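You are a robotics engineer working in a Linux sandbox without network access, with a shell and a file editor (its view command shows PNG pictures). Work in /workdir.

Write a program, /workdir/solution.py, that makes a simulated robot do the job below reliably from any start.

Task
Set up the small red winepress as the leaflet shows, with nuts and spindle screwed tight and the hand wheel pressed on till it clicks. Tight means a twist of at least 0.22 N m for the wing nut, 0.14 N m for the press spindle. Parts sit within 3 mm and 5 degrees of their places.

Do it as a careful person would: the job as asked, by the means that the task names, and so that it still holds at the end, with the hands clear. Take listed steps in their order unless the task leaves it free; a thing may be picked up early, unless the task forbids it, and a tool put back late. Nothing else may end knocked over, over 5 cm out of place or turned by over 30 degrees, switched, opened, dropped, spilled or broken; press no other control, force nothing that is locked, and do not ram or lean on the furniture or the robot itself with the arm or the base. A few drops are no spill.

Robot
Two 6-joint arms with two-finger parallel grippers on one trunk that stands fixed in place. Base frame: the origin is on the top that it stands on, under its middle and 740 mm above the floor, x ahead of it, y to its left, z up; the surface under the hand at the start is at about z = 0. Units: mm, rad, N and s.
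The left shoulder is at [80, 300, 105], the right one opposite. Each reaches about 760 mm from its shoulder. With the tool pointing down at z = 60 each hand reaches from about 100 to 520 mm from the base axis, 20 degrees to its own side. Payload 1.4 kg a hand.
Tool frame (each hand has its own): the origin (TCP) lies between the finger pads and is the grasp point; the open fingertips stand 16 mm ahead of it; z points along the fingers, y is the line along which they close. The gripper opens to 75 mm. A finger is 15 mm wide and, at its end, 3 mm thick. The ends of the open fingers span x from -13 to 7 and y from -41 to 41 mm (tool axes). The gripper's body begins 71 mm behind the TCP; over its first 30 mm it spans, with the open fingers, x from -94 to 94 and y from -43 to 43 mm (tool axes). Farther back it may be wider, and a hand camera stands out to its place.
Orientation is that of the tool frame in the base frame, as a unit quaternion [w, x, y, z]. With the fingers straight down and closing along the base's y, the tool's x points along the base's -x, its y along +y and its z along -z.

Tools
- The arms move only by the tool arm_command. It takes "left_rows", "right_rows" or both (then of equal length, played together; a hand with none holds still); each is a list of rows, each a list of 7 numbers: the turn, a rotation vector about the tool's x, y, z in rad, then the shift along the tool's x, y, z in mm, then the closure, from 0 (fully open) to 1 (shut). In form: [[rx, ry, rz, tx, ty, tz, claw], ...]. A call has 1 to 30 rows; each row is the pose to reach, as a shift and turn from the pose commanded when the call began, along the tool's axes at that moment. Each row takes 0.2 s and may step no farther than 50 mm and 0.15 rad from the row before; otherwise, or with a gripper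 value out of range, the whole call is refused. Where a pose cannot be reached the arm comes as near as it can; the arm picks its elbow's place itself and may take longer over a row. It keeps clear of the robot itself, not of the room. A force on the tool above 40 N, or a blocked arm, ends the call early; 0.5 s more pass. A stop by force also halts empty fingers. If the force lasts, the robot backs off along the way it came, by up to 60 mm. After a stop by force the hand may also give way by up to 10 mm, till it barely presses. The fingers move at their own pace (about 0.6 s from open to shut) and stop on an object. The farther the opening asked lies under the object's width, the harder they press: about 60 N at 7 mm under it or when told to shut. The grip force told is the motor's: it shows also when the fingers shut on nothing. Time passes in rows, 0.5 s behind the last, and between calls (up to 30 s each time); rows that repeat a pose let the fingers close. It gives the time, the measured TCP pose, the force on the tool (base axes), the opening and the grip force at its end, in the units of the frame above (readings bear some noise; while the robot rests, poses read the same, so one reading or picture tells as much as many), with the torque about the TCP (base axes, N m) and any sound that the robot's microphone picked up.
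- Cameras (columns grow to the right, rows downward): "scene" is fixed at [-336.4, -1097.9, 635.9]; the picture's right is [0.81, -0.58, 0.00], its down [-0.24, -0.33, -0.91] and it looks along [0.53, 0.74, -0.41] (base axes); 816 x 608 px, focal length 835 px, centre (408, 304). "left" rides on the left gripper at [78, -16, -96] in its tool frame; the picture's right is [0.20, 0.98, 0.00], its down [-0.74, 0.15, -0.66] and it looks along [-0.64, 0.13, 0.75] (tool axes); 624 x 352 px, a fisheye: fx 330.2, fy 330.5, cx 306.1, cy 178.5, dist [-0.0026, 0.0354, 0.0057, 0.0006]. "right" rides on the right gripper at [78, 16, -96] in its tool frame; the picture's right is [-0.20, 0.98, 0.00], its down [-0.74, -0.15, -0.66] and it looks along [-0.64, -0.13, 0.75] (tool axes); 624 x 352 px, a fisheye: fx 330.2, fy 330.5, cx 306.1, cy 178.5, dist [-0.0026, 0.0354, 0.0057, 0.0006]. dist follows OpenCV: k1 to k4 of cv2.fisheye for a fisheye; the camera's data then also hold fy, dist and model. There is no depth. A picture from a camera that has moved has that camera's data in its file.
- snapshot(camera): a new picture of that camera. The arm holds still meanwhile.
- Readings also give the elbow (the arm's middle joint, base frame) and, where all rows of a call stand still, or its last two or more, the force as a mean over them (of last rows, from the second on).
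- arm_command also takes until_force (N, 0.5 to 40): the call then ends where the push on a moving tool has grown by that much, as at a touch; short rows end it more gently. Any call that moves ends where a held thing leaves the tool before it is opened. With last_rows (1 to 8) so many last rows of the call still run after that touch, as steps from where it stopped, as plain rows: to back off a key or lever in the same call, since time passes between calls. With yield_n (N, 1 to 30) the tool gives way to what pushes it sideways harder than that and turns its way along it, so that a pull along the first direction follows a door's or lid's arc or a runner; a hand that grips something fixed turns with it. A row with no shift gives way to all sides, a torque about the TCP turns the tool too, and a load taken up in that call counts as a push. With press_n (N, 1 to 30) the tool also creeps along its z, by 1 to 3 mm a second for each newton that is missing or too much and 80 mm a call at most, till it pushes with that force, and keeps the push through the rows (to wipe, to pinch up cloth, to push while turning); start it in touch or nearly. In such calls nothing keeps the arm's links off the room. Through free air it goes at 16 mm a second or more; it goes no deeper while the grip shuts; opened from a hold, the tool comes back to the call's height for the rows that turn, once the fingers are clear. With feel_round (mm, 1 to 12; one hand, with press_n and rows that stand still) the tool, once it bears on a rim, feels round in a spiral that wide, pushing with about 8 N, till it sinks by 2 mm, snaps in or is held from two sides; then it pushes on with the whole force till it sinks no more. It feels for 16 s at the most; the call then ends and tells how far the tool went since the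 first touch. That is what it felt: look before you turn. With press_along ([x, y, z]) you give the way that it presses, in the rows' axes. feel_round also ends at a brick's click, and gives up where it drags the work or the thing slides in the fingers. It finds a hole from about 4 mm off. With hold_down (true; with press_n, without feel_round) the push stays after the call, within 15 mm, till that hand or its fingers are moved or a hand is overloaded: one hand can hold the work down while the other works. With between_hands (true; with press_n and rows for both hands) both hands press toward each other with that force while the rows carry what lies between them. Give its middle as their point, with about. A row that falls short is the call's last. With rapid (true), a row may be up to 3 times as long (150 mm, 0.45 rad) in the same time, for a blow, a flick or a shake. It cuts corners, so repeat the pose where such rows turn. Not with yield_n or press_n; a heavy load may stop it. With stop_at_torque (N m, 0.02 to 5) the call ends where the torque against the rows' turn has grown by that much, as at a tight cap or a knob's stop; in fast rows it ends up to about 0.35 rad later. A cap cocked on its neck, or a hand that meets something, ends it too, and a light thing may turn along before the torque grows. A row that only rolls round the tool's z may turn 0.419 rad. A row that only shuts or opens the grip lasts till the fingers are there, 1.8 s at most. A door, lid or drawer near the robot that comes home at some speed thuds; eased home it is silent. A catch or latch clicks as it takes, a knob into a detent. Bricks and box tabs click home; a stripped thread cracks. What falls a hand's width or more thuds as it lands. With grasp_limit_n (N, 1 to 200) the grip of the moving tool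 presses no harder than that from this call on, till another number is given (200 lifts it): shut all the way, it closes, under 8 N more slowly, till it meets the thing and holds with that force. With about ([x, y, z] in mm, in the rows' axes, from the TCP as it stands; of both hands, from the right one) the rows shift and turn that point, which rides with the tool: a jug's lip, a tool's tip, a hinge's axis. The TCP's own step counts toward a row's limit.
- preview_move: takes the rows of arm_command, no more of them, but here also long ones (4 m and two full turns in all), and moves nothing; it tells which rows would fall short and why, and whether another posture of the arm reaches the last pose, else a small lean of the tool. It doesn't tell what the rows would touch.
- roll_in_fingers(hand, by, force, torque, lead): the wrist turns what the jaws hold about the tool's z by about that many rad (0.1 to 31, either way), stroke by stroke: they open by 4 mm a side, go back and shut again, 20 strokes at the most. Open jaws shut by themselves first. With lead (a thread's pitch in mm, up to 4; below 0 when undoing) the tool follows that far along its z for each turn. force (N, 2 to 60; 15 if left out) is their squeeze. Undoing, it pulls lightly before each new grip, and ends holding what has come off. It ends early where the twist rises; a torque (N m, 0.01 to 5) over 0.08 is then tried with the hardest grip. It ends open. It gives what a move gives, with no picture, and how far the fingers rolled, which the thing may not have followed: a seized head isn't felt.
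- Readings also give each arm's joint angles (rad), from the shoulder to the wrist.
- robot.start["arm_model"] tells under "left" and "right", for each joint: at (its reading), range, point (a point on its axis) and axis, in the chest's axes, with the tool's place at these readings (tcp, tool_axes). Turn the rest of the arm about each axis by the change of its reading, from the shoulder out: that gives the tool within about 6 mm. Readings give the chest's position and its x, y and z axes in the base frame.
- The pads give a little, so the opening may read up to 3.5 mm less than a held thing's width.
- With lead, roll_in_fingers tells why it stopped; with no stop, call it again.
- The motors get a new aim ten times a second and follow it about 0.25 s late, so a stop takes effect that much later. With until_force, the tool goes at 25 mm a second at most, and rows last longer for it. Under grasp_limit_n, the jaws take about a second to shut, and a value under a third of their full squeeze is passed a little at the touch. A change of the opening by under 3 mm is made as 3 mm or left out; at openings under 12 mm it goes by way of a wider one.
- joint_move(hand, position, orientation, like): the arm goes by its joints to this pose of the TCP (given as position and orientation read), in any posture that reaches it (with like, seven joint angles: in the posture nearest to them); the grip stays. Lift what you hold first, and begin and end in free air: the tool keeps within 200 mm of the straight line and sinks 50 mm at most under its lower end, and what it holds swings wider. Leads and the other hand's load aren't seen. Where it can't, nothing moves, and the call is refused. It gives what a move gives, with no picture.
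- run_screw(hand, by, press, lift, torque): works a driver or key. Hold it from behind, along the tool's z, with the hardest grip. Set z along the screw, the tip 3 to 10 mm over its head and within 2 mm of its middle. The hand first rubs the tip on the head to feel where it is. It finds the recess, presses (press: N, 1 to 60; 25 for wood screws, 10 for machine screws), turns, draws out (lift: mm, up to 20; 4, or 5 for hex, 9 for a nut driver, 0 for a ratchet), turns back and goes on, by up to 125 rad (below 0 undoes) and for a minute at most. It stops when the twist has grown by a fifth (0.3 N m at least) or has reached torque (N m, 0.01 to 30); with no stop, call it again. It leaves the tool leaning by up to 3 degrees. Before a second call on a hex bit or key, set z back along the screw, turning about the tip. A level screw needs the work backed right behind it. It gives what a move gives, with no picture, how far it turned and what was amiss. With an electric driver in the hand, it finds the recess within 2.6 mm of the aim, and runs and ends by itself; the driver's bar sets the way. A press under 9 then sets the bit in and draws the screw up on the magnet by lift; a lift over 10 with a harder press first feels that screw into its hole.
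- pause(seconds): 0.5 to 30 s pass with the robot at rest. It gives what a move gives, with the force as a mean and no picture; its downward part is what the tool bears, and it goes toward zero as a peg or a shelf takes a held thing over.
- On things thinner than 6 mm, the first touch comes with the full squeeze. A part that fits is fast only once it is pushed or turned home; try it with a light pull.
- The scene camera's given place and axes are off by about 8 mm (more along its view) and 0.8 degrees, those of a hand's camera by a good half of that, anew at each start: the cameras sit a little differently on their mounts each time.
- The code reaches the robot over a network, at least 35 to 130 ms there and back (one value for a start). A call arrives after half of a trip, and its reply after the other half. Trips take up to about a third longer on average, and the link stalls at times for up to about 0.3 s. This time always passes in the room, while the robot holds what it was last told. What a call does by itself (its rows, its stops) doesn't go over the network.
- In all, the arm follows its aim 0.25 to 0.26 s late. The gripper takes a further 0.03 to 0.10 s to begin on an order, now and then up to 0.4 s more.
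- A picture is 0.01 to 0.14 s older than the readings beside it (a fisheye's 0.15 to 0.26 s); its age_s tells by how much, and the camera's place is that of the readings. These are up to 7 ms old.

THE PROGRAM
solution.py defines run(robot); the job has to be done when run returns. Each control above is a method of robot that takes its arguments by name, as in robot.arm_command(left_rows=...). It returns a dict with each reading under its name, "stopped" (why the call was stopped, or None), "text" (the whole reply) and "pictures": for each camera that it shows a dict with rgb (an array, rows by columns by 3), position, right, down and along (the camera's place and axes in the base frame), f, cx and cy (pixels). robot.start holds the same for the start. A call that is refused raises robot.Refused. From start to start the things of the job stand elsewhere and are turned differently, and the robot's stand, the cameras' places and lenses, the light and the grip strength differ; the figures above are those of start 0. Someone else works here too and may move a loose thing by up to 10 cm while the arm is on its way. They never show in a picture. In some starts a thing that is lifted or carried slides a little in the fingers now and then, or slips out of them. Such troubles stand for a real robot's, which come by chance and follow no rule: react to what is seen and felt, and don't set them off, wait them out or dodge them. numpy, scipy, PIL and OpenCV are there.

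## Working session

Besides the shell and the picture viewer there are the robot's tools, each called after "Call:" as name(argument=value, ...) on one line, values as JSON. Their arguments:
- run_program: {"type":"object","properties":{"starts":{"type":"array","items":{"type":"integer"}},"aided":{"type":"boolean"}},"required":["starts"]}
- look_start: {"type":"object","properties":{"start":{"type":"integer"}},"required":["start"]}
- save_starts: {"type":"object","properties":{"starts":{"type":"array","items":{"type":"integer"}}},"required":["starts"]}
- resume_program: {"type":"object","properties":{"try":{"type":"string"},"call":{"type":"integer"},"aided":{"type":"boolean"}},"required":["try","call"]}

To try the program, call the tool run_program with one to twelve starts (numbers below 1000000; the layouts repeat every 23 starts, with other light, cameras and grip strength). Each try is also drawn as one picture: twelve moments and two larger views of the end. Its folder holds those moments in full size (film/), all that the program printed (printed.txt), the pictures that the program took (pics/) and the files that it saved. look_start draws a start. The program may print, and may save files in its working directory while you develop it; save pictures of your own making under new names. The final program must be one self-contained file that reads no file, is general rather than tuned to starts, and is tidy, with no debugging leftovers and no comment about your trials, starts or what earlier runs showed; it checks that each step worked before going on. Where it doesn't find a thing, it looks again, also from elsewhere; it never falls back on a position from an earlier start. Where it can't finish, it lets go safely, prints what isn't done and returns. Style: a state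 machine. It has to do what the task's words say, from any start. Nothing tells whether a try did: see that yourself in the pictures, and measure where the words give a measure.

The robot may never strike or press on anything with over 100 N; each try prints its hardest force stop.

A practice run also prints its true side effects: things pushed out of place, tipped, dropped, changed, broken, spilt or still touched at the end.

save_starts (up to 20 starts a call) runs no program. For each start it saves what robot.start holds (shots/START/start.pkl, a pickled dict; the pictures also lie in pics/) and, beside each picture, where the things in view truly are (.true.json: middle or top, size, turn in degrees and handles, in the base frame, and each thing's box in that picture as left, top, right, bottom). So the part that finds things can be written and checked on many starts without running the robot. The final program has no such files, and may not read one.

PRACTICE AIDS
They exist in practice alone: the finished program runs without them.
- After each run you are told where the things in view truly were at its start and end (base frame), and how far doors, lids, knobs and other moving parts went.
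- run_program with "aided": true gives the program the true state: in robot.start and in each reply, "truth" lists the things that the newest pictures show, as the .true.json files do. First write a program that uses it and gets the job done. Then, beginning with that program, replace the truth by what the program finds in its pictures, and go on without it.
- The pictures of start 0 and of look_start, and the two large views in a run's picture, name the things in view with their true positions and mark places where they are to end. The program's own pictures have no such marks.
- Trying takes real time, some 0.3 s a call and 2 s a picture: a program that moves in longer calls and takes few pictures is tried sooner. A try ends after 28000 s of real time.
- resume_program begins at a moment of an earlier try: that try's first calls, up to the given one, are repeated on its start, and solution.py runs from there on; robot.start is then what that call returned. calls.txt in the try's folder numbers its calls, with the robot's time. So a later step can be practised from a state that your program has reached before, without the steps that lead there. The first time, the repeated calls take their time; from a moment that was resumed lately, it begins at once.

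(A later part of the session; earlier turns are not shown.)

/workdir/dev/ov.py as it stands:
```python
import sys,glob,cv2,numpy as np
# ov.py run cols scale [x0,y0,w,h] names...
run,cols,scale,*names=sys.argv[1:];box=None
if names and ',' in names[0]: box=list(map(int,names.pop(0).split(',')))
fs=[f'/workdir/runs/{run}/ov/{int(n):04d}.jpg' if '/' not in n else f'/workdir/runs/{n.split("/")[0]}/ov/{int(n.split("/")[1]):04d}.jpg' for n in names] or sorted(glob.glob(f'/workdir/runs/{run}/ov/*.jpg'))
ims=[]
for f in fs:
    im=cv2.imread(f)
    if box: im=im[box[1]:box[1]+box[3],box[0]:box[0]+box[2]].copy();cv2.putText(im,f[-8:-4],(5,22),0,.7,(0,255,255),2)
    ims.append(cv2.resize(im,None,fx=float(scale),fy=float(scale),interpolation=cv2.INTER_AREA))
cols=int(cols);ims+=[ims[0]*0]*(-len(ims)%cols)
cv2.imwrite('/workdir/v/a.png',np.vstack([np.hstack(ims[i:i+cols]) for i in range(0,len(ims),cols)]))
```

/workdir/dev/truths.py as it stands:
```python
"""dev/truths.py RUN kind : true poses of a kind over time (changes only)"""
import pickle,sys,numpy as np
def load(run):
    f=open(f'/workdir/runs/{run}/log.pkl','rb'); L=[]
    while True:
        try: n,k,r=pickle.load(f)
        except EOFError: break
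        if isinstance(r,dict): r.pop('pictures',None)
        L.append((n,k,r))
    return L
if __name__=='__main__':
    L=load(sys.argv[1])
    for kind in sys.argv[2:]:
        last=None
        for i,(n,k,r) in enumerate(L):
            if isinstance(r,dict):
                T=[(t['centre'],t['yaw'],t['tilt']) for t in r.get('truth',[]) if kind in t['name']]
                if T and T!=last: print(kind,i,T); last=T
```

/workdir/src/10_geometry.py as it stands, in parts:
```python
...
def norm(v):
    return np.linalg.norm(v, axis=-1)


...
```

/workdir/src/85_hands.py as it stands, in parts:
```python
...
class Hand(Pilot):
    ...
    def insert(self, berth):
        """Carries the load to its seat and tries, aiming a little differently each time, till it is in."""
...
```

View /workdir/v/a.png

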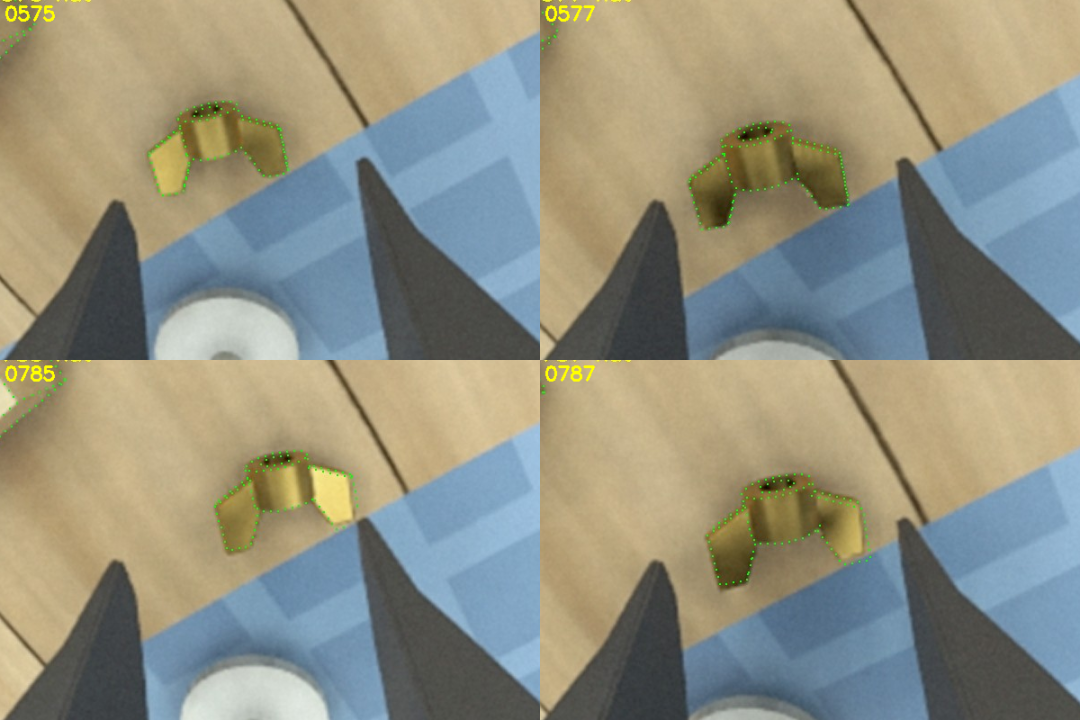

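```bash
cd /workdir && python3 - <<'E'
import collections,re,numpy as np
D=collections.defaultdict(list)
for s in (0,1,3,5,7,9,13,21):
    st=None;c=0
    for l in open(f'/workdir/runs/018_start{s}/dev.txt'):
        w=l.split()
        if w[1].isupper(): st=w[1]; c=0
        if w[1]=='examine':
            c+=1; D[w[2],st if st!='FETCH' else f'FETCH{c}'].append((float(w[4]),f'{s}/{w[0][1:-1]}'))
for k in sorted(D):
    v=sorted(D[k]); print(k,len(v),'med',v[len(v)//2][0],'low',[f'{a} {b}' for a,b in v[:5] if a<0.78])
E
sed -n '/\[563\]  plan/,/\[690\]/p' runs/018_start1/dev.txt | cut -c1-150 | head -32;  python3 dev/truths.py 018_start1 nut | awk '($2>560&&$2<680)' | cut -c1-130
```

```text
('beaker', 'CHECK') 9 med 1.15 low []
('beaker', 'FETCH1') 9 med 1.1 low []
('beaker', 'FETCH2') 9 med 1.05 low []
('beaker', 'FETCH3') 9 med 0.97 low []
('beaker', 'INSERT') 23 med 1.05 low []
('beaker', 'SET_DOWN') 2 med 1.15 low ['0.77 3/69']
('hoop', 'CHECK') 8 med 1.12 low []
('hoop', 'DRAG') 1 med 1.15 low []
('hoop', 'FETCH1') 9 med 1.14 low []
('hoop', 'FETCH2') 9 med 1.12 low []
('hoop', 'FETCH3') 9 med 1.1 low []
('hoop', 'INSERT') 17 med 1.1 low []
('nut', 'CHECK') 136 med 0.93 low ['0.0 1/680', '0.0 3/635', '0.72 1/783', '0.72 3/755', '0.74 1/745']
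('nut', 'FETCH1') 22 med 0.95 low ['0.03 1/567', '0.05 9/795', '0.66 9/785']
('nut', 'FETCH2') 20 med 0.99 low ['0.62 9/787']
('nut', 'FETCH3') 18 med 1.1 low []
('nut', 'INSERT') 30 med 1.06 low ['0.77 7/682']
('nut', 'SET_DOWN') 4 med 0.98 low ['0.72 3/600']
('nut', 'TIGHTEN') 18 med 0.97 low ['0.62 21/855']
('parcel', 'CHECK') 8 med 1.79 low []
('parcel', 'FETCH1') 10 med 0.94 low ['0.53 0/109', '0.59 9/105', '0.62 9/166']
('parcel', 'FETCH2') 8 med 1.03 low []
('parcel', 'FETCH3') 8 med 1.14 low []
('parcel', 'INSERT') 16 med 1.36 low []
('plunger', 'CHECK') 10 med 1.11 low []
('plunger', 'FETCH1') 8 med 0.98 low []
('plunger', 'FETCH2') 8 med 0.91 low []
('plunger', 'FETCH3') 8 med 0.92 low []
('plunger', 'INSERT') 17 med 1.01 low []
('ring', 'CHECK') 8 med 1.11 low []
('ring', 'FETCH1') 10 med 1.11 low []
('ring', 'FETCH2') 10 med 1.1 low []
('ring', 'FETCH3') 8 med 1.09 low []
('ring', 'INSERT') 27 med 1.01 low []
('ring', 'SET_DOWN') 1 med 1.04 low []
('spindle', 'CHECK') 38 med 1.08 low ['0.44 3/849', '0.47 9/1044', '0.48 9/1063', '0.51 3/887', '0.57 3/868']
('spindle', 'DRAG') 1 med 0.93 low []
('spindle', 'FETCH1') 10 med 0.91 low []
('spindle', 'FETCH2') 10 med 0.9 low ['0.68 1/855', '0.71 0/927']
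('spindle', 'FETCH3') 10 med 0.93 low ['0.75 0/932', '0.75 1/861', '0.77 13/786']
('spindle', 'INSERT') 15 med 0.94 low ['0.74 3/815']
('spindle', 'SET_DOWN') 2 med 1.19 low []
('spindle', 'TIGHTEN') 8 med 0.99 low []
('stave', 'CHECK') 65 med 0.98 low ['0.66 5/517']
('stave', 'FETCH1') 70 med 0.94 low ['0.71 3/313', '0.74 5/305', '0.75 21/209', '0.75 5/326', '0.75 9/189']
('stave', 'FETCH2') 70 med 0.95 low ['0.69 21/211', '0.76 0/199', '0.77 5/355']
('stave', 'FETCH3') 70 med 1.05 low []
('stave', 'INSERT') 167 med 0.97 low ['0.71 5/335', '0.71 5/498', '0.72 5/419', '0.75 5/462', '0.75 5/510']
('stave', 'SET_DOWN') 13 med 0.98 low ['0.62 9/281', '0.77 9/275']
('wheel', 'CHECK') 47 med 1.11 low []
('wheel', 'CLICK') 51 med 0.96 low []
('wheel', 'FETCH1') 8 med 1.07 low []
('wheel', 'FETCH2') 8 med 1.08 low []
('wheel', 'FETCH3') 8 med 0.99 low []
('wheel', 'INSERT') 14 med 1.0 low []
('yoke', 'CHECK') 7 med 1.17 low []
('yoke', 'FETCH1') 11 med 1.08 low ['0.3 5/599']
('yoke', 'FETCH2') 10 med 0.99 low ['0.77 7/410']
('yoke', 'FETCH3') 8 med 1.1 low []
('yoke', 'INSERT') 14 med 0.99 low []
('yoke', 'SET_DOWN') 6 med 1.15 low []
[563]  plan nut right cost 1.1 w 37.6 pitch 120 spot True seat (0.0 90.0 180.3 | 0.0 0.0 0.0)
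[563] FETCH nut t 1250 real 1810 cpu 136
[567]  examine nut sup 0.03 moved (0.0 0.0 0.0 | 0.0 0.0 0.0) tool (-0.4 -0.1 -0.3 | 0.0 -0.1 0.0)
[567] SEARCH nut t 1264 real 1820 cpu 136
[574] CHOOSE nut t 1279 real 1834 cpu 137
[574]  plan nut right cost 1.2 w 37.6 pitch 125 spot True seat (0.0 90.0 180.3 | 0.0 0.0 0.0)
[574] FETCH nut t 1279 real 1837 cpu 140
[577]  examine nut sup 0.94 moved (4.8 -0.0 -3.8 | 0.0 0.6 -0.0) tool (1.4 0.3 1.0 | -0.2 0.3 -0.2)
[579]  examine nut sup 0.95 moved (0.0 0.0 -0.5 | 0.0 -0.3 -0.0) tool (-0.2 -1.3 0.4 | 0.1 -0.1 0.1)
[587]  examine nut sup 1.09 moved (-0.2 -1.0 -1.9 | 1.4 0.0 0.1) tool (-0.4 -0.0 -0.5 | 0.0 -0.0 0.1)
[587]   took right open 36.7 w 37.6 pitch 125 grip 59.0
[587] SET_DOWN nut t 1312 real 1863 cpu 141
[589]  examine nut sup 0.88 moved (0.1 0.1 -0.3 | -0.2 0.2 -0.2) tool (0.2 -1.2 0.6 | 0.3 0.1 0.1)
[591]   guided (-0.9 -0.6 1.4 | 0.3 0.2 0.1) want (0.0 0.0 -1.0 | 0.0 0.0 0.0) F [0.  0.5 3.2] open 36.9
[593]   let go
[594] SEARCH nut t 1327 real 1880 cpu 142
[658] CHOOSE nut t 1446 real 1976 cpu 146
[658]  plan nut right cost 7.9 w 37.6 pitch 100 spot False seat (0.0 90.0 180.3 | 0.0 0.0 0.0)
[658] FETCH nut t 1446 real 1979 cpu 149
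[661]  examine nut sup 1.18 moved (0.3 -0.5 -0.8 | -0.0 0.5 -0.3) tool (-1.5 0.6 -0.6 | -0.1 -0.2 0.2)
[663]  examine nut sup 1.17 moved (0.0 0.0 0.0 | -0.0 -0.1 0.0) tool (0.1 0.1 0.2 | -0.0 0.1 -0.0)
[668]  examine nut sup 1.18 moved (-0.1 1.3 1.2 | -0.5 -0.1 0.2) tool (-0.0 -0.0 -0.0 | 0.0 -0.0 0.0)
[668]   took right open 36.7 w 37.6 pitch 100 grip 59.5
[668] INSERT nut t 1468 real 1997 cpu 150
[670]  examine nut sup 1.07 moved (0.2 0.5 -0.5 | -0.3 -0.2 -0.1) tool (0.3 1.8 -0.9 | -0.1 0.2 0.3)
[672]  examine nut sup 1.03 moved (0.0 -0.0 0.0 | -0.1 0.1 0.1) tool (-0.3 0.1 -0.3 | 0.1 0.0 0.2)
[674]   lined (-0.3 -0.0 16.0 | 0.2 0.2 0.0) want (0.0 0.0 15.0 | 0.0 0.0 0.0) F [ 0.7  0.1 -0.8]
[675]   guided (-2.3 0.1 8.2 | 0.2 0.1 -3.2) want (0.0 0.0 7.7 | 0.0 0.0 -4.0) F [-0.9  0.3  1. ] open 36.7
[676]   guided (-1.7 -0.1 7.8 | 0.0 -0.0 -14.8) want (-2.3 0.1 7.0 | 0.0 0.0 -15.0) F [ 0.1 -2.8 -0.1] open 36.7
[676]   try_seat True [0. 0.]
[678]   let go
[678] CHECK nut t 1498 real 2042 cpu 152
nut 585 [([353.0, 150.0, 191.0], 147.0, 0), ([594.0, -28.0, 11.0], 130.0, 91)]
nut 586 [([353.0, 150.0, 191.0], 147.0, 0), ([593.0, -28.0, 25.0], 130.0, 91)]
nut 588 [([353.0, 150.0, 191.0], 147.0, 0), ([185.0, -75.0, 25.0], 73.0, 122)]
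nut 590 [([353.0, 150.0, 191.0], 147.0, 0), ([184.0, -74.0, 12.0], 73.0, 122)]
nut 591 [([353.0, 150.0, 191.0], 147.0, 0), ([184.0, -73.0, 8.0], 73.0, 122)]
nut 593 [([353.0, 150.0, 191.0], 147.0, 0), ([184.0, -73.0, 7.0], 74.0, 121)]
nut 666 [([353.0, 150.0, 191.0], 147.0, 0), ([185.0, -73.0, 7.0], 74.0, 121)]
nut 667 [([353.0, 150.0, 191.0], 147.0, 0), ([187.0, -71.0, 22.0], 74.0, 120)]
nut 669 [([353.0, 150.0, 191.0], 147.0, 0), ([345.0, 332.0, 212.0], 121.0, 1)]
nut 671 [([353.0, 150.0, 191.0], 147.0, 0), ([351.0, 331.0, 207.0], 121.0, 1)]
nut 673 [([353.0, 150.0, 191.0], 147.0, 0), ([354.0, 330.0, 203.0], 120.0, 0)]
nut 674 [([353.0, 150.0, 191.0], 147.0, 0), ([354.0, 330.0, 205.0], 120.0, 0)]
nut 675 [([353.0, 150.0, 191.0], 147.0, 0), ([353.0, 330.0, 198.0], 117.0, 0)]
nut 676 [([353.0, 150.0, 191.0], 147.0, 0), ([353.0, 330.0, 198.0], 105.0, 0)]
```

```bash
cd /workdir && cat /tmp/mv*.txt | tail -8; ls v/*.moves; python3 - <<'E'
import sys; sys.path.insert(0,'/workdir/dev')
from truths import *
L=load('018_start7')
for i in (974,975,988,990,991,992): print(i,L[i][0],L[i][2].get('right_position'))
r=np.array(L[975][1]['right_rows']); print(np.linalg.norm(r[:,3:6],axis=1).round())
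for s in (0,1,3,5,7,9,13,21):
    print(s,[l.split()[-1] for l in open(f'/workdir/runs/018_start{s}/dev.txt') if 'took' in l and ' w 58 ' in l])
E
python3 dev/ov.py 018_start7 2 0.5 987 969
```

```text
v/015_start0.moves
v/015_start21.moves
974 snapshot None
975 arm_command [434.7, -158.1, 257.2]
988 arm_command [473.9, -186.9, 30.5]
990 arm_command [473.4, -186.9, 15.4]
991 arm_command [473.3, -186.9, 15.8]
992 arm_command [473.2, -186.9, 15.7]
[ 14.  42.  74. 106. 139. 171. 203. 235. 267. 298. 329. 359. 388. 417.
 445. 471. 496. 498. 494. 492. 491. 491.]
0 ['4.2', '60.2']
1 ['7.2', '58.7']
3 ['2.9', '58.1']
5 ['6.2']
7 ['6.0', '51.2', '50.8']
9 ['6.9', '59.3']
13 ['3.6', '50.9']
21 ['3.3', '54.8']
```

View /workdir/v/a.png

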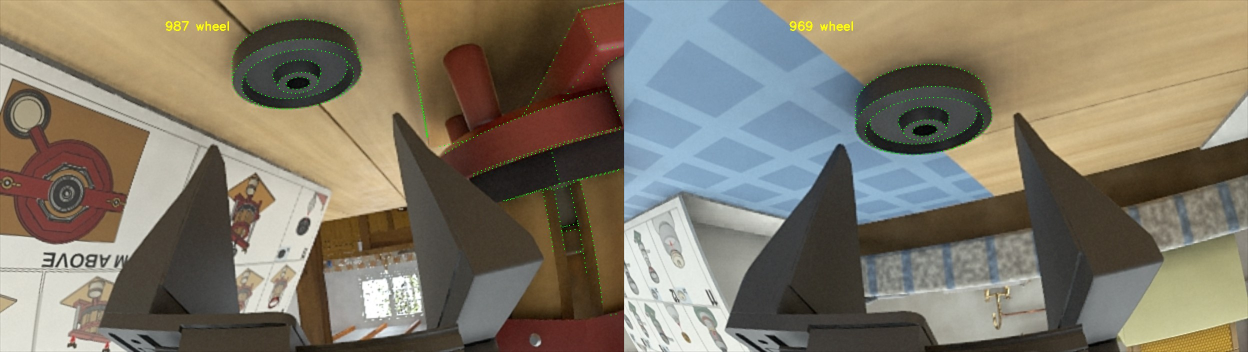

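```bash
cd /workdir && python3 dev/truths.py 018_start5 'stave ring' | cut -c1-80 | awk '$3>84' | awk 'NR%3==0' | head -30; sed -n '/\[185\]  plan/,/\[213\]/p' runs/018_start5/dev.txt | grep -E 'lined|guided' | cut -c1-140; sed -n '/\[398\]  plan/,/\[517\]/p' runs/018_start5/dev.txt | grep -E 'lined|guided|examine' | cut -c1-140
```

```text
stave ring 89 [([352.0, -159.0, 72.0], -135.0, 0)]
stave ring 92 [([351.0, -160.0, 72.0], -135.0, 0)]
stave ring 96 [([351.0, -161.0, 72.0], -135.0, 0)]
stave ring 100 [([351.0, -159.0, 73.0], -135.0, 0)]
stave ring 104 [([351.0, -160.0, 73.0], -135.0, 1)]
stave ring 108 [([353.0, -162.0, 74.0], -135.0, 0)]
stave ring 111 [([353.0, -160.0, 70.0], -135.0, 1)]
stave ring 116 [([351.0, -160.0, 73.0], -135.0, 0)]
stave ring 119 [([351.0, -160.0, 73.0], -135.0, 0)]
stave ring 125 [([353.0, -160.0, 71.0], -136.0, 1)]
stave ring 130 [([354.0, -163.0, 73.0], -135.0, 1)]
stave ring 133 [([353.0, -164.0, 73.0], -135.0, 1)]
stave ring 136 [([354.0, -161.0, 73.0], -135.0, 1)]
stave ring 140 [([350.0, -159.0, 74.0], -135.0, 1)]
stave ring 143 [([351.0, -158.0, 72.0], -135.0, 0)]
stave ring 149 [([354.0, -161.0, 74.0], -135.0, 1)]
stave ring 154 [([353.0, -160.0, 74.0], -136.0, 1)]
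stave ring 158 [([353.0, -162.0, 74.0], -135.0, 1)]
stave ring 161 [([352.0, -160.0, 71.0], -135.0, 0)]
stave ring 166 [([351.0, -159.0, 74.0], -135.0, 0)]
stave ring 170 [([351.0, -160.0, 79.0], -135.0, 0)]
stave ring 174 [([144.0, -91.0, 16.0], -138.0, 3)]
stave ring 177 [([143.0, -90.0, 11.0], -137.0, 0)]
stave ring 198 [([139.0, -92.0, 20.0], -138.0, 2)]
stave ring 203 [([355.0, -159.0, 72.0], -45.0, 1)]
stave ring 207 [([356.0, -162.0, 73.0], -45.0, 0)]
stave ring 346 [([352.0, -160.0, 67.0], -45.0, 0)]
stave ring 393 [([353.0, -160.0, 67.0], -45.0, 0)]
stave ring 538 [([353.0, -160.0, 67.0], -46.0, 0)]
stave ring 566 [([353.0, -160.0, 67.0], -45.0, 0)]
[208]   lined (2.9 -1.0 5.9 | -0.2 -0.5 0.2) want (0.0 0.0 7.0 | 0.0 0.0 0.0) F [ 0.   0.5 -3.4]
[209]   guided (0.3 0.1 -0.3 | -0.2 -0.1 -0.2) want (0.0 0.0 -1.0 | 0.0 0.0 0.0) F [ 0.5 -0.1  0. ] open 18.5
[401]  examine stave sup 0.89 moved (-0.5 -0.6 0.0 | 0.0 -0.0 -1.1) tool (-0.8 -0.5 0.4 | -0.1 -0.0 0.4)
[403]  examine stave sup 0.93 moved (0.2 0.1 -0.0 | 0.0 -0.0 0.7) tool (0.5 -0.3 0.5 | 0.0 0.1 0.1)
[409]  examine stave sup 0.87 moved (-0.0 2.7 -0.2 | 1.8 0.0 -0.9) tool (-0.2 1.8 -1.8 | -0.3 -0.0 0.0)
[411]  examine stave sup 0.77 moved (0.1 -4.1 -1.3 | -2.5 0.0 0.5) tool (0.8 -0.6 0.7 | 0.0 0.1 -0.1)
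[413]  examine stave sup 0.76 moved (0.3 2.9 0.7 | 2.6 -0.3 -0.1) tool (0.0 0.1 0.2 | -0.1 0.0 -0.0)
[414]   lined (0.2 -0.1 24.8 | 0.0 -0.2 0.1) want (0.0 0.0 25.5 | 0.0 0.0 0.0) F [-1.2 -0.5 -0.6]
[415]   guided (0.8 -1.3 22.4 | -0.6 0.4 -0.1) want (0.0 0.0 16.0 | 0.0 0.0 0.0) F [-0.3 -0.7  3. ] open 11.1
[419]  examine stave sup 0.72 moved (0.1 0.2 0.0 | -0.2 -0.0 -0.2) tool (-0.6 0.7 0.6 | -0.2 -0.0 -0.0)
[423]   lined (-1.5 2.6 25.2 | 0.2 -0.0 -0.1) want (-1.2 1.1 25.5 | 0.0 0.0 0.0) F [-0.1  0.6  0.3]
[424]   guided (0.2 0.0 22.0 | -0.6 0.0 -0.5) want (-1.2 1.1 16.0 | 0.0 0.0 0.0) F [-0.5 -0.8  3.3] open 11.1
[428]  examine stave sup 0.78 moved (-0.2 -2.5 -0.7 | -2.4 0.2 0.3) tool (0.7 -0.8 -0.7 | 0.2 0.1 -0.0)
[432]   lined (-0.5 -3.1 26.1 | 0.0 0.1 -0.1) want (0.2 -2.3 25.5 | 0.0 0.0 0.0) F [ 0.5 -0.4  0.5]
[433]   guided (1.1 -3.8 21.9 | -0.6 0.3 0.1) want (0.2 -2.3 16.0 | 0.0 0.0 0.0) F [-0.1 -0.4  4.7] open 11.1
[437]  examine stave sup 0.80 moved (-0.0 -1.8 1.5 | -0.7 -0.0 0.1) tool (-1.1 0.9 1.3 | -0.3 -0.2 -0.1)
[439]   lined (1.6 1.7 24.9 | -0.1 -0.0 -0.1) want (1.7 2.2 25.5 | 0.0 0.0 0.0) F [ 0.3  0.  -0.6]
[440]   guided (1.1 0.3 23.4 | -0.7 0.4 -0.4) want (1.7 2.2 16.0 | 0.0 0.0 0.0) F [ 0.9 -0.1  6.9] open 11.1
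[444]  examine stave sup 0.82 moved (0.3 4.5 -0.7 | 3.3 -0.3 -0.3) tool (1.2 -0.8 -0.6 | 0.1 0.2 0.1)
[448]   lined (-4.1 -1.7 26.1 | -0.0 0.2 0.2) want (-3.2 -0.6 25.5 | 0.0 0.0 0.0) F [ 0.5 -0.5 -1.4]
[449]   guided (-3.6 -1.5 22.5 | -0.4 0.5 -0.3) want (-3.2 -0.6 16.0 | 0.0 0.0 0.0) F [-1.  -0.6  4.8] open 11.1
[453]  examine stave sup 0.93 moved (-0.1 -0.5 0.1 | -0.2 0.1 0.2) tool (-0.3 -0.4 -0.3 | 0.0 -0.1 -0.0)
[457]   lined (3.3 -1.0 24.3 | 0.1 0.1 0.1) want (3.0 -1.9 25.5 | 0.0 0.0 0.0) F [0.1 0.3 0.7]
[458]   guided (1.3 -2.7 22.5 | -0.5 0.9 -0.5) want (3.0 -1.9 16.0 | 0.0 0.0 0.0) F [ 0.1 -0.4  4.5] open 11.1
[462]  examine stave sup 0.75 moved (-0.0 0.4 -0.1 | 0.1 0.0 -0.0) tool (-0.6 1.0 1.1 | -0.3 -0.1 -0.0)
[463]   lined (-1.6 3.6 25.5 | -0.1 0.1 0.1) want (-1.0 3.8 25.5 | 0.0 0.0 0.0) F [-0.5  0.6  0.4]
[464]   guided (-1.9 3.4 22.9 | -0.4 0.8 -0.3) want (-1.0 3.8 16.0 | 0.0 0.0 0.0) F [-1.3 -0.2  4.2] open 11.1
[468]  examine stave sup 0.82 moved (0.0 -0.2 0.1 | 0.0 -0.0 0.1) tool (1.3 -0.6 -1.0 | 0.2 0.2 0.1)
[470]   lined (-2.3 -3.9 26.0 | 0.1 0.1 -0.2) want (-2.0 -3.8 25.5 | 0.0 0.0 0.0) F [ 0.9 -0.5 -0.3]
[471]   guided (-0.7 -4.4 21.7 | -0.5 -0.1 -0.4) want (-2.0 -3.8 16.0 | 0.0 0.0 0.0) F [-0.8 -0.9  3.7] open 11.1
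[475]  examine stave sup 0.87 moved (-0.2 -2.2 -0.6 | -2.4 0.2 -0.0) tool (-1.0 0.5 1.1 | -0.2 -0.2 -0.2)
[477]   lined (3.8 2.1 25.4 | 0.1 -0.0 0.0) want (4.3 1.6 25.5 | 0.0 0.0 0.0) F [0.8 1.2 0.1]
[478]   guided (4.8 0.1 22.4 | -0.4 0.5 -0.4) want (4.3 1.6 16.0 | 0.0 0.0 0.0) F [-0.3 -0.5  3.2] open 11.1
[482]  examine stave sup 0.79 moved (0.0 0.5 1.0 | 0.6 -0.0 -0.0) tool (-0.4 0.1 0.1 | -0.1 -0.0 -0.0)
[483]   lined (-3.9 2.2 25.6 | -0.1 -0.0 0.0) want (-4.4 1.8 25.5 | 0.0 0.0 0.0) F [ 0.5 -0.2  0.7]
[484]   guided (-5.6 -0.1 23.4 | -0.7 0.6 -0.1) want (-4.4 1.8 16.0 | 0.0 0.0 0.0) F [0.  0.7 4.4] open 11.1
[490]  examine stave sup 0.77 moved (-0.1 -0.8 -1.0 | -0.5 0.1 0.1) tool (1.0 -0.6 -0.5 | 0.1 0.2 0.1)
[492]  examine stave sup 0.78 moved (0.2 2.6 0.6 | 2.5 -0.2 -0.0) tool (0.1 0.4 0.4 | -0.1 -0.0 0.1)
[493]   lined (0.5 -0.0 25.1 | 0.1 -0.3 0.1) want (0.0 0.0 25.5 | 0.0 0.0 0.0) F [ 0.3  0.2 -0.6]
[494]   guided (-0.5 -0.4 21.9 | -0.2 0.6 -0.3) want (0.0 0.0 16.0 | 0.0 0.0 0.0) F [ 0.1 -0.6  5.2] open 11.1
[498]  examine stave sup 0.71 moved (-0.0 -0.6 0.4 | -0.4 0.0 -0.2) tool (-1.0 0.2 0.2 | -0.1 -0.2 -0.1)
[499]   lined (-0.5 1.3 25.4 | 0.1 -0.0 0.3) want (-1.2 1.1 25.5 | 0.0 0.0 0.0) F [ 0.4 -0.1  0.6]
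[500]   guided (0.1 -1.1 22.5 | -0.9 0.1 -0.4) want (-1.2 1.1 16.0 | 0.0 0.0 0.0) F [-0.4 -1.5  5.5] open 11.1
[504]  examine stave sup 0.77 moved (0.0 0.4 -0.3 | 0.3 0.0 0.1) tool (1.3 -0.5 -0.4 | 0.2 0.1 0.1)
[505]   lined (0.6 -2.5 24.7 | -0.1 -0.2 0.0) want (0.2 -2.3 25.5 | 0.0 0.0 0.0) F [0.5 0.7 0.3]
[506]   guided (-0.6 -2.9 21.9 | -0.2 0.4 -0.4) want (0.2 -2.3 16.0 | 0.0 0.0 0.0) F [ 0.  -0.7  4.2] open 11.1
[510]  examine stave sup 0.75 moved (0.1 -0.2 0.2 | -0.0 -0.1 -0.0) tool (-1.0 0.6 0.6 | -0.1 -0.3 -0.1)
[511]   lined (1.6 2.0 26.2 | -0.1 0.1 0.1) want (1.7 2.2 25.5 | 0.0 0.0 0.0) F [ 1.2 -0.2 -0.3]
[512]   guided (0.9 3.5 12.6 | 0.3 -0.3 -0.1) want (1.7 2.2 16.0 | 0.0 0.0 0.0) F [ 0.7  1.1 -0.5] open 11.1
[513]   guided (-0.2 3.1 7.6 | -0.2 0.7 -0.4) want (0.9 3.5 3.0 | 0.0 0.0 0.0) F [-1.3  1.6  1.7] open 11.1
[517]  examine stave sup 0.66 moved (-0.8 -3.2 -7.7 | -1.2 0.1 -1.1) tool (0.8 -0.1 -0.6 | 0.1 0.0 0.1)
```

```bash
cd /workdir && ls && wc -l src/*.py dev/*.py | tail -70 && ps aux | grep python | head; cat /tmp/mv*.txt | tail -20
```

```text
__pycache__
build.sh
cases
dev
pics
runs
sheet.py
shots
solution.py
src
start0
v
    39 dev/e6.py
    14 dev/e7.py
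    10 dev/e8.py
     7 dev/e9.py
     6 dev/ed.py
     3 dev/env.py
    22 dev/final.py
    65 dev/job.py
    16 dev/keep.py
    60 dev/kin.py
    31 dev/kin0.py
    99 dev/lib6.py
    10 dev/lined.py
    49 dev/load.py
    17 dev/moves.py
    12 dev/ov.py
    21 dev/rec.py
    38 dev/refine.py
    50 dev/shapes0.py
    13 dev/sum.py
    22 dev/t1.py
    32 dev/t10.py
    19 dev/t11.py
    21 dev/t12.py
     7 dev/t12b.py
    14 dev/t13.py
    12 dev/t14.py
     7 dev/t15.py
    16 dev/t16.py
    19 dev/t17.py
    23 dev/t18.py
     9 dev/t19.py
    18 dev/t2.py
    12 dev/t20.py
    21 dev/t21.py
    17 dev/t22.py
    12 dev/t23.py
    22 dev/t24.py
    37 dev/t3.py
    26 dev/t4.py
    29 dev/t5.py
    19 dev/t6.py
    18 dev/truths.py
    22 dev/u1.py
    12 dev/u10.py
    14 dev/u2.py
    16 dev/u3.py
    19 dev/u4.py
    18 dev/u5.py
     9 dev/u6.py
    12 dev/u7.py
    11 dev/u8.py
    19 dev/u9.py
    90 dev/vis.py
    19 dev/vz.py
    12 dev/w1.py
     3 dev/w10.py
    15 dev/w11.py
    13 dev/w12.py
     8 dev/w13.py
    17 dev/w14.py
     9 dev/w2.py
    12 dev/w3.py
     5 dev/w4.py
    36 dev/w5.py
     9 dev/w6.py
     9 dev/w7.py
     3 dev/w8.py
    20 dev/w9.py
  4364 total
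agent     7267  0.0  0.0   4320  2676 ?        S    19:24   0:00 grep python
calls 1222 t 2776 real 191 cpu 187
[416] INSERT: the left arm is held back
[417] RECOVER: the left arm is held back
STOPPED 631 arm_command stopped in row 4 (right hand): the torque grew by the amount asked; the commanded pose is now the measured one
STOPPED 849 arm_command stopped in row 3 (left hand): the torque grew by the amount asked; the commanded pose is now the measured one
STOPPED 956 arm_command stopped in row 18 (right hand): the torque grew by the amount asked; the commanded pose is now the measured one
STOPPED 975 arm_command stopped in row 15 (right hand): the held thing left the tool; the commanded pose is now the measured one
[975] INSERT: the right arm stopped short: stopped in row 15 (right hand): the held thing left the tool; the commanded pose is now the measured one
STOPPED 1018 arm_command stopped in row 5 (right hand): the force on the tool passed its limit at 41 N (the readings are from after the stop); the commanded pose is now the measured one
[1018] CLICK: the right arm stopped short: stopped in row 5 (right hand): the force on the tool passed its limit at 41 N (the readings are from after the stop); the commanded pose is now the measured one
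STOPPED 1035 arm_command stopped in row 5 (right hand): the force on the tool passed its limit at 40 N (the readings are from after the stop); the commanded pose is now the measured one
[1035] CLICK: the right arm stopped short: stopped in row 5 (right hand): the force on the tool passed its limit at 40 N (the readings are from after the stop); the commanded pose is now the measured one
STOPPED 1050 arm_command stopped in row 5 (right hand): the force on the tool passed its limit at 41 N (the readings are from after the stop); the commanded pose is now the measured one
[1050] CLICK: the right arm stopped short: stopped in row 5 (right hand): the force on the tool passed its limit at 41 N (the readings are from after the stop); the commanded pose is now the measured one
STOPPED 1069 arm_command stopped in row 5 (right hand): the force on the tool passed its limit at 41 N (the readings are from after the stop); the commanded pose is now the measured one
[1069] CLICK: the right arm stopped short: stopped in row 5 (right hand): the force on the tool passed its limit at 41 N (the readings are from after the stop); the commanded pose is now the measured one
STOPPED 1087 arm_command stopped in row 5 (right hand): the force on the tool passed its limit at 40 N (the readings are from after the stop); the commanded pose is now the measured one
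[1087] CLICK: the right arm stopped short: stopped in row 5 (right hand): the force on the tool passed its limit at 40 N (the readings are from after the stop); the commanded pose is now the measured one
left ['wheel']
calls 1089 t 2397 real 180 cpu 172
```

```bash
cd /workdir && cat src/85_hands.py
```

```text
# ---------------------------------------------------------------------------
# What one hand does: taking, fitting, screwing, pressing and letting go
# ---------------------------------------------------------------------------

MOVED_ON_TABLE = np.array([5, 5, 0.2, 0.002, 0.002, 0.1])
IN_HAND = np.array([0.3, 0.15, 0.3, 0.004, 0.004, 0.006])
SLID_IN_HAND = np.array([2.5, 0.5, 2.5, 0.02, 0.08, 0.03])
LET_GO = np.array([1, 1, 1, 0.015, 0.015, 0.025])
ON_THREAD = np.array([0.2, 0.2, 0.3, 0.003, 0.003, 0.03])
PLAY = np.array([0.3, 0.3, 0.05, 0.001, 0.001, 0.005])
ROW_STEP = np.array([1, 1, 1, 0.02, 0.02, 0.03, 0.4])
SPIRAL = [key(0, np.sqrt(k) * np.array([np.cos(2.4 * k), np.sin(2.4 * k)])) for k in range(10)]
SWING = 0.55
TABLE = types.SimpleNamespace(pose=np.eye(4))


def bearing(pose):
    return heading(pose[:3, 1]) - np.pi / 2


def convincing(thing):
    """The support that a picture has to give a thing; less for one that was found again after a miss."""
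    return CONVINCING * 0.8 ** len(thing.missed_at)


class Hand(Pilot):
    def __init__(self, scene, arm):
        super().__init__(scene, arm)
        self.hold = self.grasped = None
        self.tried = []

    def pinch(self, hold):
        return self.arm.pose @ inv(hold.pose) @ hold.pinch

    def move_to(self, pose, speed=8, free=True):
        self.arm.follow(within_limits(self.arm.straight(pose), 0.015), speed, free)

    def settle_at(self, pose, tolerance, point=ORIGIN):
        """Works off what the friction has left between a point of the tool and where the pose wants it."""
        for _ in range(4):
            if norm((apply(self.arm.pose, point) - apply(pose, point)) * [1, 1, 0.5]) < tolerance:
                break
            self.arm.settle(within_limits(self.arm.tool.joints_for(pose), 0.015), point)

    def try_posture(self, pose):
        """Travels to a pose. The posture is noted, so that a step that has to be redone is done differently."""
        self.tried.append(self.arm.tool.joints_for(pose))
        self.travel(self.tried[-1])

    def inspect(self, thing, doubt, instead=None, as_wanted=lambda: True):
        """Looks at a thing, also from elsewhere unless it shows as wanted, and tells whether it was seen."""
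        sights, seen = [], False
        while True:
            shown = self.scene.examine(self.arm, thing, doubt, instead=instead) > convincing(thing)
            if shown and as_wanted():
                return True
            sights.append(unit(thing.middle - self.arm.eye.pose[:3, 3]))
            seen, q = seen or shown, self.viewpoint(thing.middle, 190, 50, sights) if len(sights) < 3 else None
            if q is None:
                return seen
            self.travel(q)

    def look_round(self, point):
        """Pictures of the table round a point, from several sides."""
        pictures = []
        self.arm.grip(FULL_OPENING)
        for pitch in (75, 60, 60):
            q = self.viewpoint(point, 290, pitch, [unit(point - picture.eye.pose[:3, 3]) for picture in pictures])
            if q is not None:
                self.travel(q)
                pictures.append(self.arm.still_picture())
        return pictures

    def look_everywhere(self):
        pictures = []
        for q, opening in zip(mirrored(SURVEY, self.arm.side), SURVEY_OPENINGS):
            if self.room(q[None], FULL_OPENING)[0] > WIDE - 6:
                self.arm.grip(opening)
                self.travel(q)
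                pictures.append(self.arm.still_picture())
        self.park()
        return pictures

    def approach(self, thing, twin, hold):
        """Goes down to a thing with open fingers, unless the pictures on the way show that it is gone."""
        arm = self.arm
        grasp = thing.pose @ twin @ hold.pose
        top = apply(thing.pose, thing.shape.ends.reshape(-1, 3))[:, 2].max()
        arm.grip(hold.opening)
        self.try_posture(shift(z=top + 40 - grasp[2, 3]) @ grasp)
        if self.scene.examine(arm, thing, MOVED_ON_TABLE) < convincing(thing):
            return False
        self.move_to(shift(z=14) @ thing.pose @ twin @ hold.pose, 10)
        return self.scene.examine(arm, thing, MOVED_ON_TABLE / 3) > 0.8 * convincing(thing)

    def take(self, thing, twin, hold):
        arm, part = self.arm, PARTS[thing.kind]
        pose = thing.pose @ twin
        self.move_to(pose @ hold.pose, 5)
        self.settle_at(pose @ hold.pose, 1.6, FINGERTIP)
        if hold.sink:
            rows = arm.tool.joints_for(descent(*-hold.sink * np.linspace(0, 1.5, 12).clip(0, 1)) @ pose @ hold.pose)
            arm.bear(rows, FINGERTIP, np.linspace(-1, 1.5, 12).clip(0), SWING * np.linspace(1, 0, 12))
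        else:
            arm.relax()
        off = six_vector(inv(pose @ hold.pinch) @ self.pinch(hold))
        arm.grip(0, part.force)
        if not hold.fits(arm.opening):
            opening = arm.opening
            arm.grip(hold.opening)
            raise Trouble(f"the fingers closed to {opening:.0f} mm on the {thing.kind}")
        self.hold, arm.held, thing.missed_at = hold, thing, []
        thing.put(self.pinch(hold) @ inv(hold.pinch @ motion(off * [1, 0, 1, 0, 1, 0])), IN_HAND, arm.tool, self.pinch(hold))
        self.grasped = thing.local.value
        arm.friction.expect_load(0.6)
        self.move_to(shift(z=part.lift) @ arm.pose, 6)
        self.look_at_load()

    def has_load(self):
        return self.arm.opening > 2.5

    def look_at_load(self):
        if not self.has_load():
            raise Trouble(f"the {self.arm.held.kind} has slipped out of the fingers")
        self.scene.examine(self.arm, self.arm.held, SLID_IN_HAND, self.pinch(self.hold), self.arm.pose @ self.grasped)

    def tool_pose(self, pose):
        """Where the tool is when its load has this pose."""
        return pose @ inv(self.arm.held.local.value)

    def guide(self, berth, start, keys):
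        """Aims the load from one key to the next; the soft arm yields to what it touches."""
        keys = np.r_[[start], keys]
        counts = (np.abs(np.diff(keys, axis=0)) / ROW_STEP).max(1).astype(int) + 1
        rows = [np.linspace(a, b, n + 1)[1:] for a, b, n in zip(keys, keys[1:], counts)]
        rows = np.concatenate(rows + [keys[-1:]] * 6)
        swings = SWING * np.minimum(1, np.arange(len(rows))[::-1] / 6)
        q = self.arm.tool.joints_for(self.tool_pose(berth.pose(rows)))
        self.arm.bear(q, self.arm.held.local.value[:3, 3], rows[:, 6], swings)

    def line_up(self, berth, place):
        thing = self.arm.held
        self.move_to(self.tool_pose(berth.pose(place)), 4)
        berth.base.loosen(PLAY)
        self.look_at_load()
        if not self.hold.fits(self.arm.opening):
            raise Trouble(f"the {thing.kind} has turned in the fingers")
        self.settle_at(self.tool_pose(berth.pose(place)), 0.8, thing.local.value[:3, 3])

    def try_seat(self, berth, aim):
        """One try to get the load from above its seat to where it is let go."""
        thing = self.arm.held
        part = PARTS[thing.kind]
        last = part.entry[-1] + aim
        self.line_up(berth, last)
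        if len(part.catch):
            self.guide(berth, last, part.catch + aim)
            if berth.offset(thing)[1] > part.caught:
                return False
            aim = key(0, berth.place(thing)[:2])
            last = part.catch[-1] + aim
        self.guide(berth, last, part.home + aim)
        aside, above, _ = berth.offset(thing)
        return above < part.deep and (part.stride > 0 or aside < 1.3)

    def insert(self, berth):
        """Carries the load to its seat and tries, aiming a little differently each time, till it is in."""
        arm, part = self.arm, PARTS[self.arm.held.kind]
        self.try_posture(self.tool_pose(berth.pose(part.entry[0])))
        self.look_at_load()
        for place in part.entry[1:-1]:
            self.move_to(self.tool_pose(berth.pose(place)), 6)
        for aim in SPIRAL:
            if self.try_seat(berth, aim * part.stride):
                return
            arm.relax()
            self.move_to(shift(z=max(2, part.entry[-1, 2] - berth.offset(arm.held)[1])) @ arm.pose, 4, False)
        for place in part.entry[-2::-1]:
            self.move_to(self.tool_pose(berth.pose(place)), 6)
        raise Trouble(f"the {arm.held.kind} doesn't go into its seat")

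    def set_down(self, spot):
        arm, thing = self.arm, self.arm.held
        self.try_posture(self.tool_pose(shift(z=18) @ spot))
        self.look_at_load()
        self.move_to(self.tool_pose(shift(z=4) @ spot), 4, False)
        place = shift(*spot[:3, 3])
        self.guide(Berth(TABLE, place, inv(place) @ spot), key(4), [key(-1), key(-1, down=0.5)])
        self.let_go(None)
        thing.put(shift(*(thing.pose - spot)[:2, 3]) @ spot, ON_TABLE)

    def let_go(self, parent):
        arm, thing = self.arm, self.arm.held
        arm.relax()
        thing.put(thing.pose, LET_GO, parent)
        arm.held = None
        arm.grip(min(FULL_OPENING, arm.opening + 9))
        arm.friction.expect_load(0)

    def drag(self, thing, hooked, pull):
        """Draws a thing over the table with the shut fingertips."""
        arm, before = self.arm, thing.middle
        arm.grip(0, 10)
        self.travel(arm.tool.joints_for(shift(z=25) @ hooked))
        self.scene.examine(arm, thing, MOVED_ON_TABLE)
        hooked = shift(*(thing.middle - before)[:2]) @ hooked
        self.move_to(hooked, 5)
        self.settle_at(hooked, 2, FINGER_EDGE)
        self.move_to(shift(*pull + 8 * unit(pull)) @ hooked, 6, False)
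        arm.relax()
        self.move_to(shift(*25 * UP - 6 * unit(pull)) @ arm.pose, 6, False)
        thing.put(shift(*pull) @ thing.pose, ON_TABLE)

    def press(self, wheel, thumb):
        """Presses two fingertips on the wheel's web, harder and harder, and tells whether it clicked."""
        arm, clicked = self.arm, False
        arm.grip(THUMB_OPENING)
        self.travel(arm.tool.joints_for(shift(*apply(wheel.pose, (WEB_TOP + 14) * UP)) @ thumb))
        self.scene.examine(arm, wheel, LET_GO)
        pose = shift(*apply(wheel.pose, WEB_TOP * UP)) @ thumb
        self.move_to(shift(z=8) @ pose, 4)
        self.settle_at(shift(z=8) @ pose, 1, FINGER_EDGE)
        self.move_to(shift(z=-2) @ pose, 3, False)
        rows, forces = np.tile(arm.tool.joints_for(shift(z=-2) @ pose), (5, 1)), np.zeros(5)
        for force in CLICK_FORCES:
            forces = np.linspace(forces[-1], force, 6)[1:]
            arm.bear(rows, FINGER_EDGE, forces)
            clicked = "click" in arm.reply["text"]
            if clicked or norm((arm.pose - pose)[:2, 3]) > 8:
                break
        arm.bear(rows, FINGER_EDGE, np.linspace(forces[-1], 0, 5))
        self.move_to(shift(z=16) @ pose, 6, False)
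        return clicked


class Screwing:
    """Turns a part on its thread, stroke by stroke, between the bearings `high` and `low`."""

    def __init__(self, thing, hand, grips, low, high):
        self.thing, self.hand, self.arm, self.thread = thing, hand, hand.arm, THREADS[thing.kind]
        self.grips, self.low, self.high = grips, low, high
        self.grip, self.strokes, self.snug = None, 0, False

    axis = property(lambda self: shift(*self.thing.pose[:3, 3]))
    bearing = property(lambda self: self.low + (bearing(self.arm.pose) - self.low + 0.6) % (2 * np.pi) - 0.6)

    def take_hold(self):
        """Goes back round the part with open fingers, and pinches it as far back as it allows."""
        arm, hand, thread = self.arm, self.hand, self.thread
        period = 2 * np.pi / len(thread.twins)
        yaw = heading(self.thing.pose[:, 0])
        starts = [self.high - (self.high - yaw - (pinch.azimuth - 90) * DEG) % period for pinch in thread.pinches]
        grip, start = int(np.argmax(starts)), max(starts)
        arm.grip(thread.opening)
        arm.fix_aim()
        if self.grip is None:
            hand.travel(arm.tool.joints_for(shift(z=20) @ self.axis @ turn(2, start) @ self.grips[grip]))
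        else:
            part = np.linspace(0, 1, 12)[1:]
            way = turn(2, self.bearing + part * (start - self.bearing)) @ between(*self.grips[[self.grip, grip]], part)
            arm.follow(arm.tool.joints_for(self.axis @ way), 42)
        if self.grip is None or self.strokes % 3 == 0 or self.snug:
            hand.scene.examine(arm, self.thing, 3 * ON_THREAD)
        pose = self.axis @ turn(2, start) @ self.grips[grip]
        if norm((arm.pose - pose)[:3, 3]) > 5:
            hand.move_to(pose, 5)
        hand.settle_at(pose, 2.2)
        arm.relax()
        arm.grip(0)
        self.grip, self.strokes = grip, self.strokes + 1
        if not max(0.5, thread.pinches[grip].width - 6) < arm.opening < thread.pinches[grip].width + 4:
            raise Trouble(f"the fingers closed to {arm.opening:.0f} mm on the {self.thing.kind}")
        self.held_at, self.held = self.bearing, (arm.pose, self.thing.pose)

    def screwed(self, angles):
        """The motion of the part when it is turned on from where it was pinched."""
        origin = self.held[1][:3, 3]
        return shift(z=-angles * self.thread.lead / (2 * np.pi)) @ about(origin, turn(2, -angles))

    def turn_through(self, angles, **options):
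        arm = self.arm
        try:
            arm.send(arm.lead_for(arm.tool.joints_for(self.screwed(angles) @ self.held[0])), **options)
        finally:
            self.thing.put(self.screwed(self.held_at - self.bearing) @ self.held[1], ON_THREAD, self.thing.parent)

    def run_down(self):
        """A whole stroke, unless the part comes snug on the way."""
        stroke = self.held_at - self.low
        try:
            angles = np.linspace(0, stroke, int(stroke / 0.1) + 2)
            self.turn_through(np.r_[angles[1:], stroke], stop_at_torque=self.thread.snug)
        except Trouble:
            if "torque" not in str(self.arm.reply["stopped"]):
                raise
            self.snug = True
        self.snug |= self.arm.twist > self.thread.snug

    def tighten(self):
        """Turns on in small steps, and tells whether the twist has reached its mark."""
        arm, opening, twists = self.arm, self.arm.opening, []
        for angle in np.arange(self.held_at - self.bearing, self.held_at - self.low + 0.05, 5 * DEG)[1:]:
            self.turn_through(angle - np.array([2, 0, 0]) * DEG)
            twists.append(arm.twist)
            if len(twists) > 1 and twists[-1] > self.thread.tight and twists[-2] > 0.7 * self.thread.tight:
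                return True
            if abs(arm.opening - opening) > 2:
                break
        self.snug = max(twists, default=1) > 0.6 * self.thread.snug
        return False

    def let_go(self):
        self.arm.relax()
        self.arm.grip(self.thread.opening)
        self.arm.fix_aim()
        self.hand.withdraw()
```

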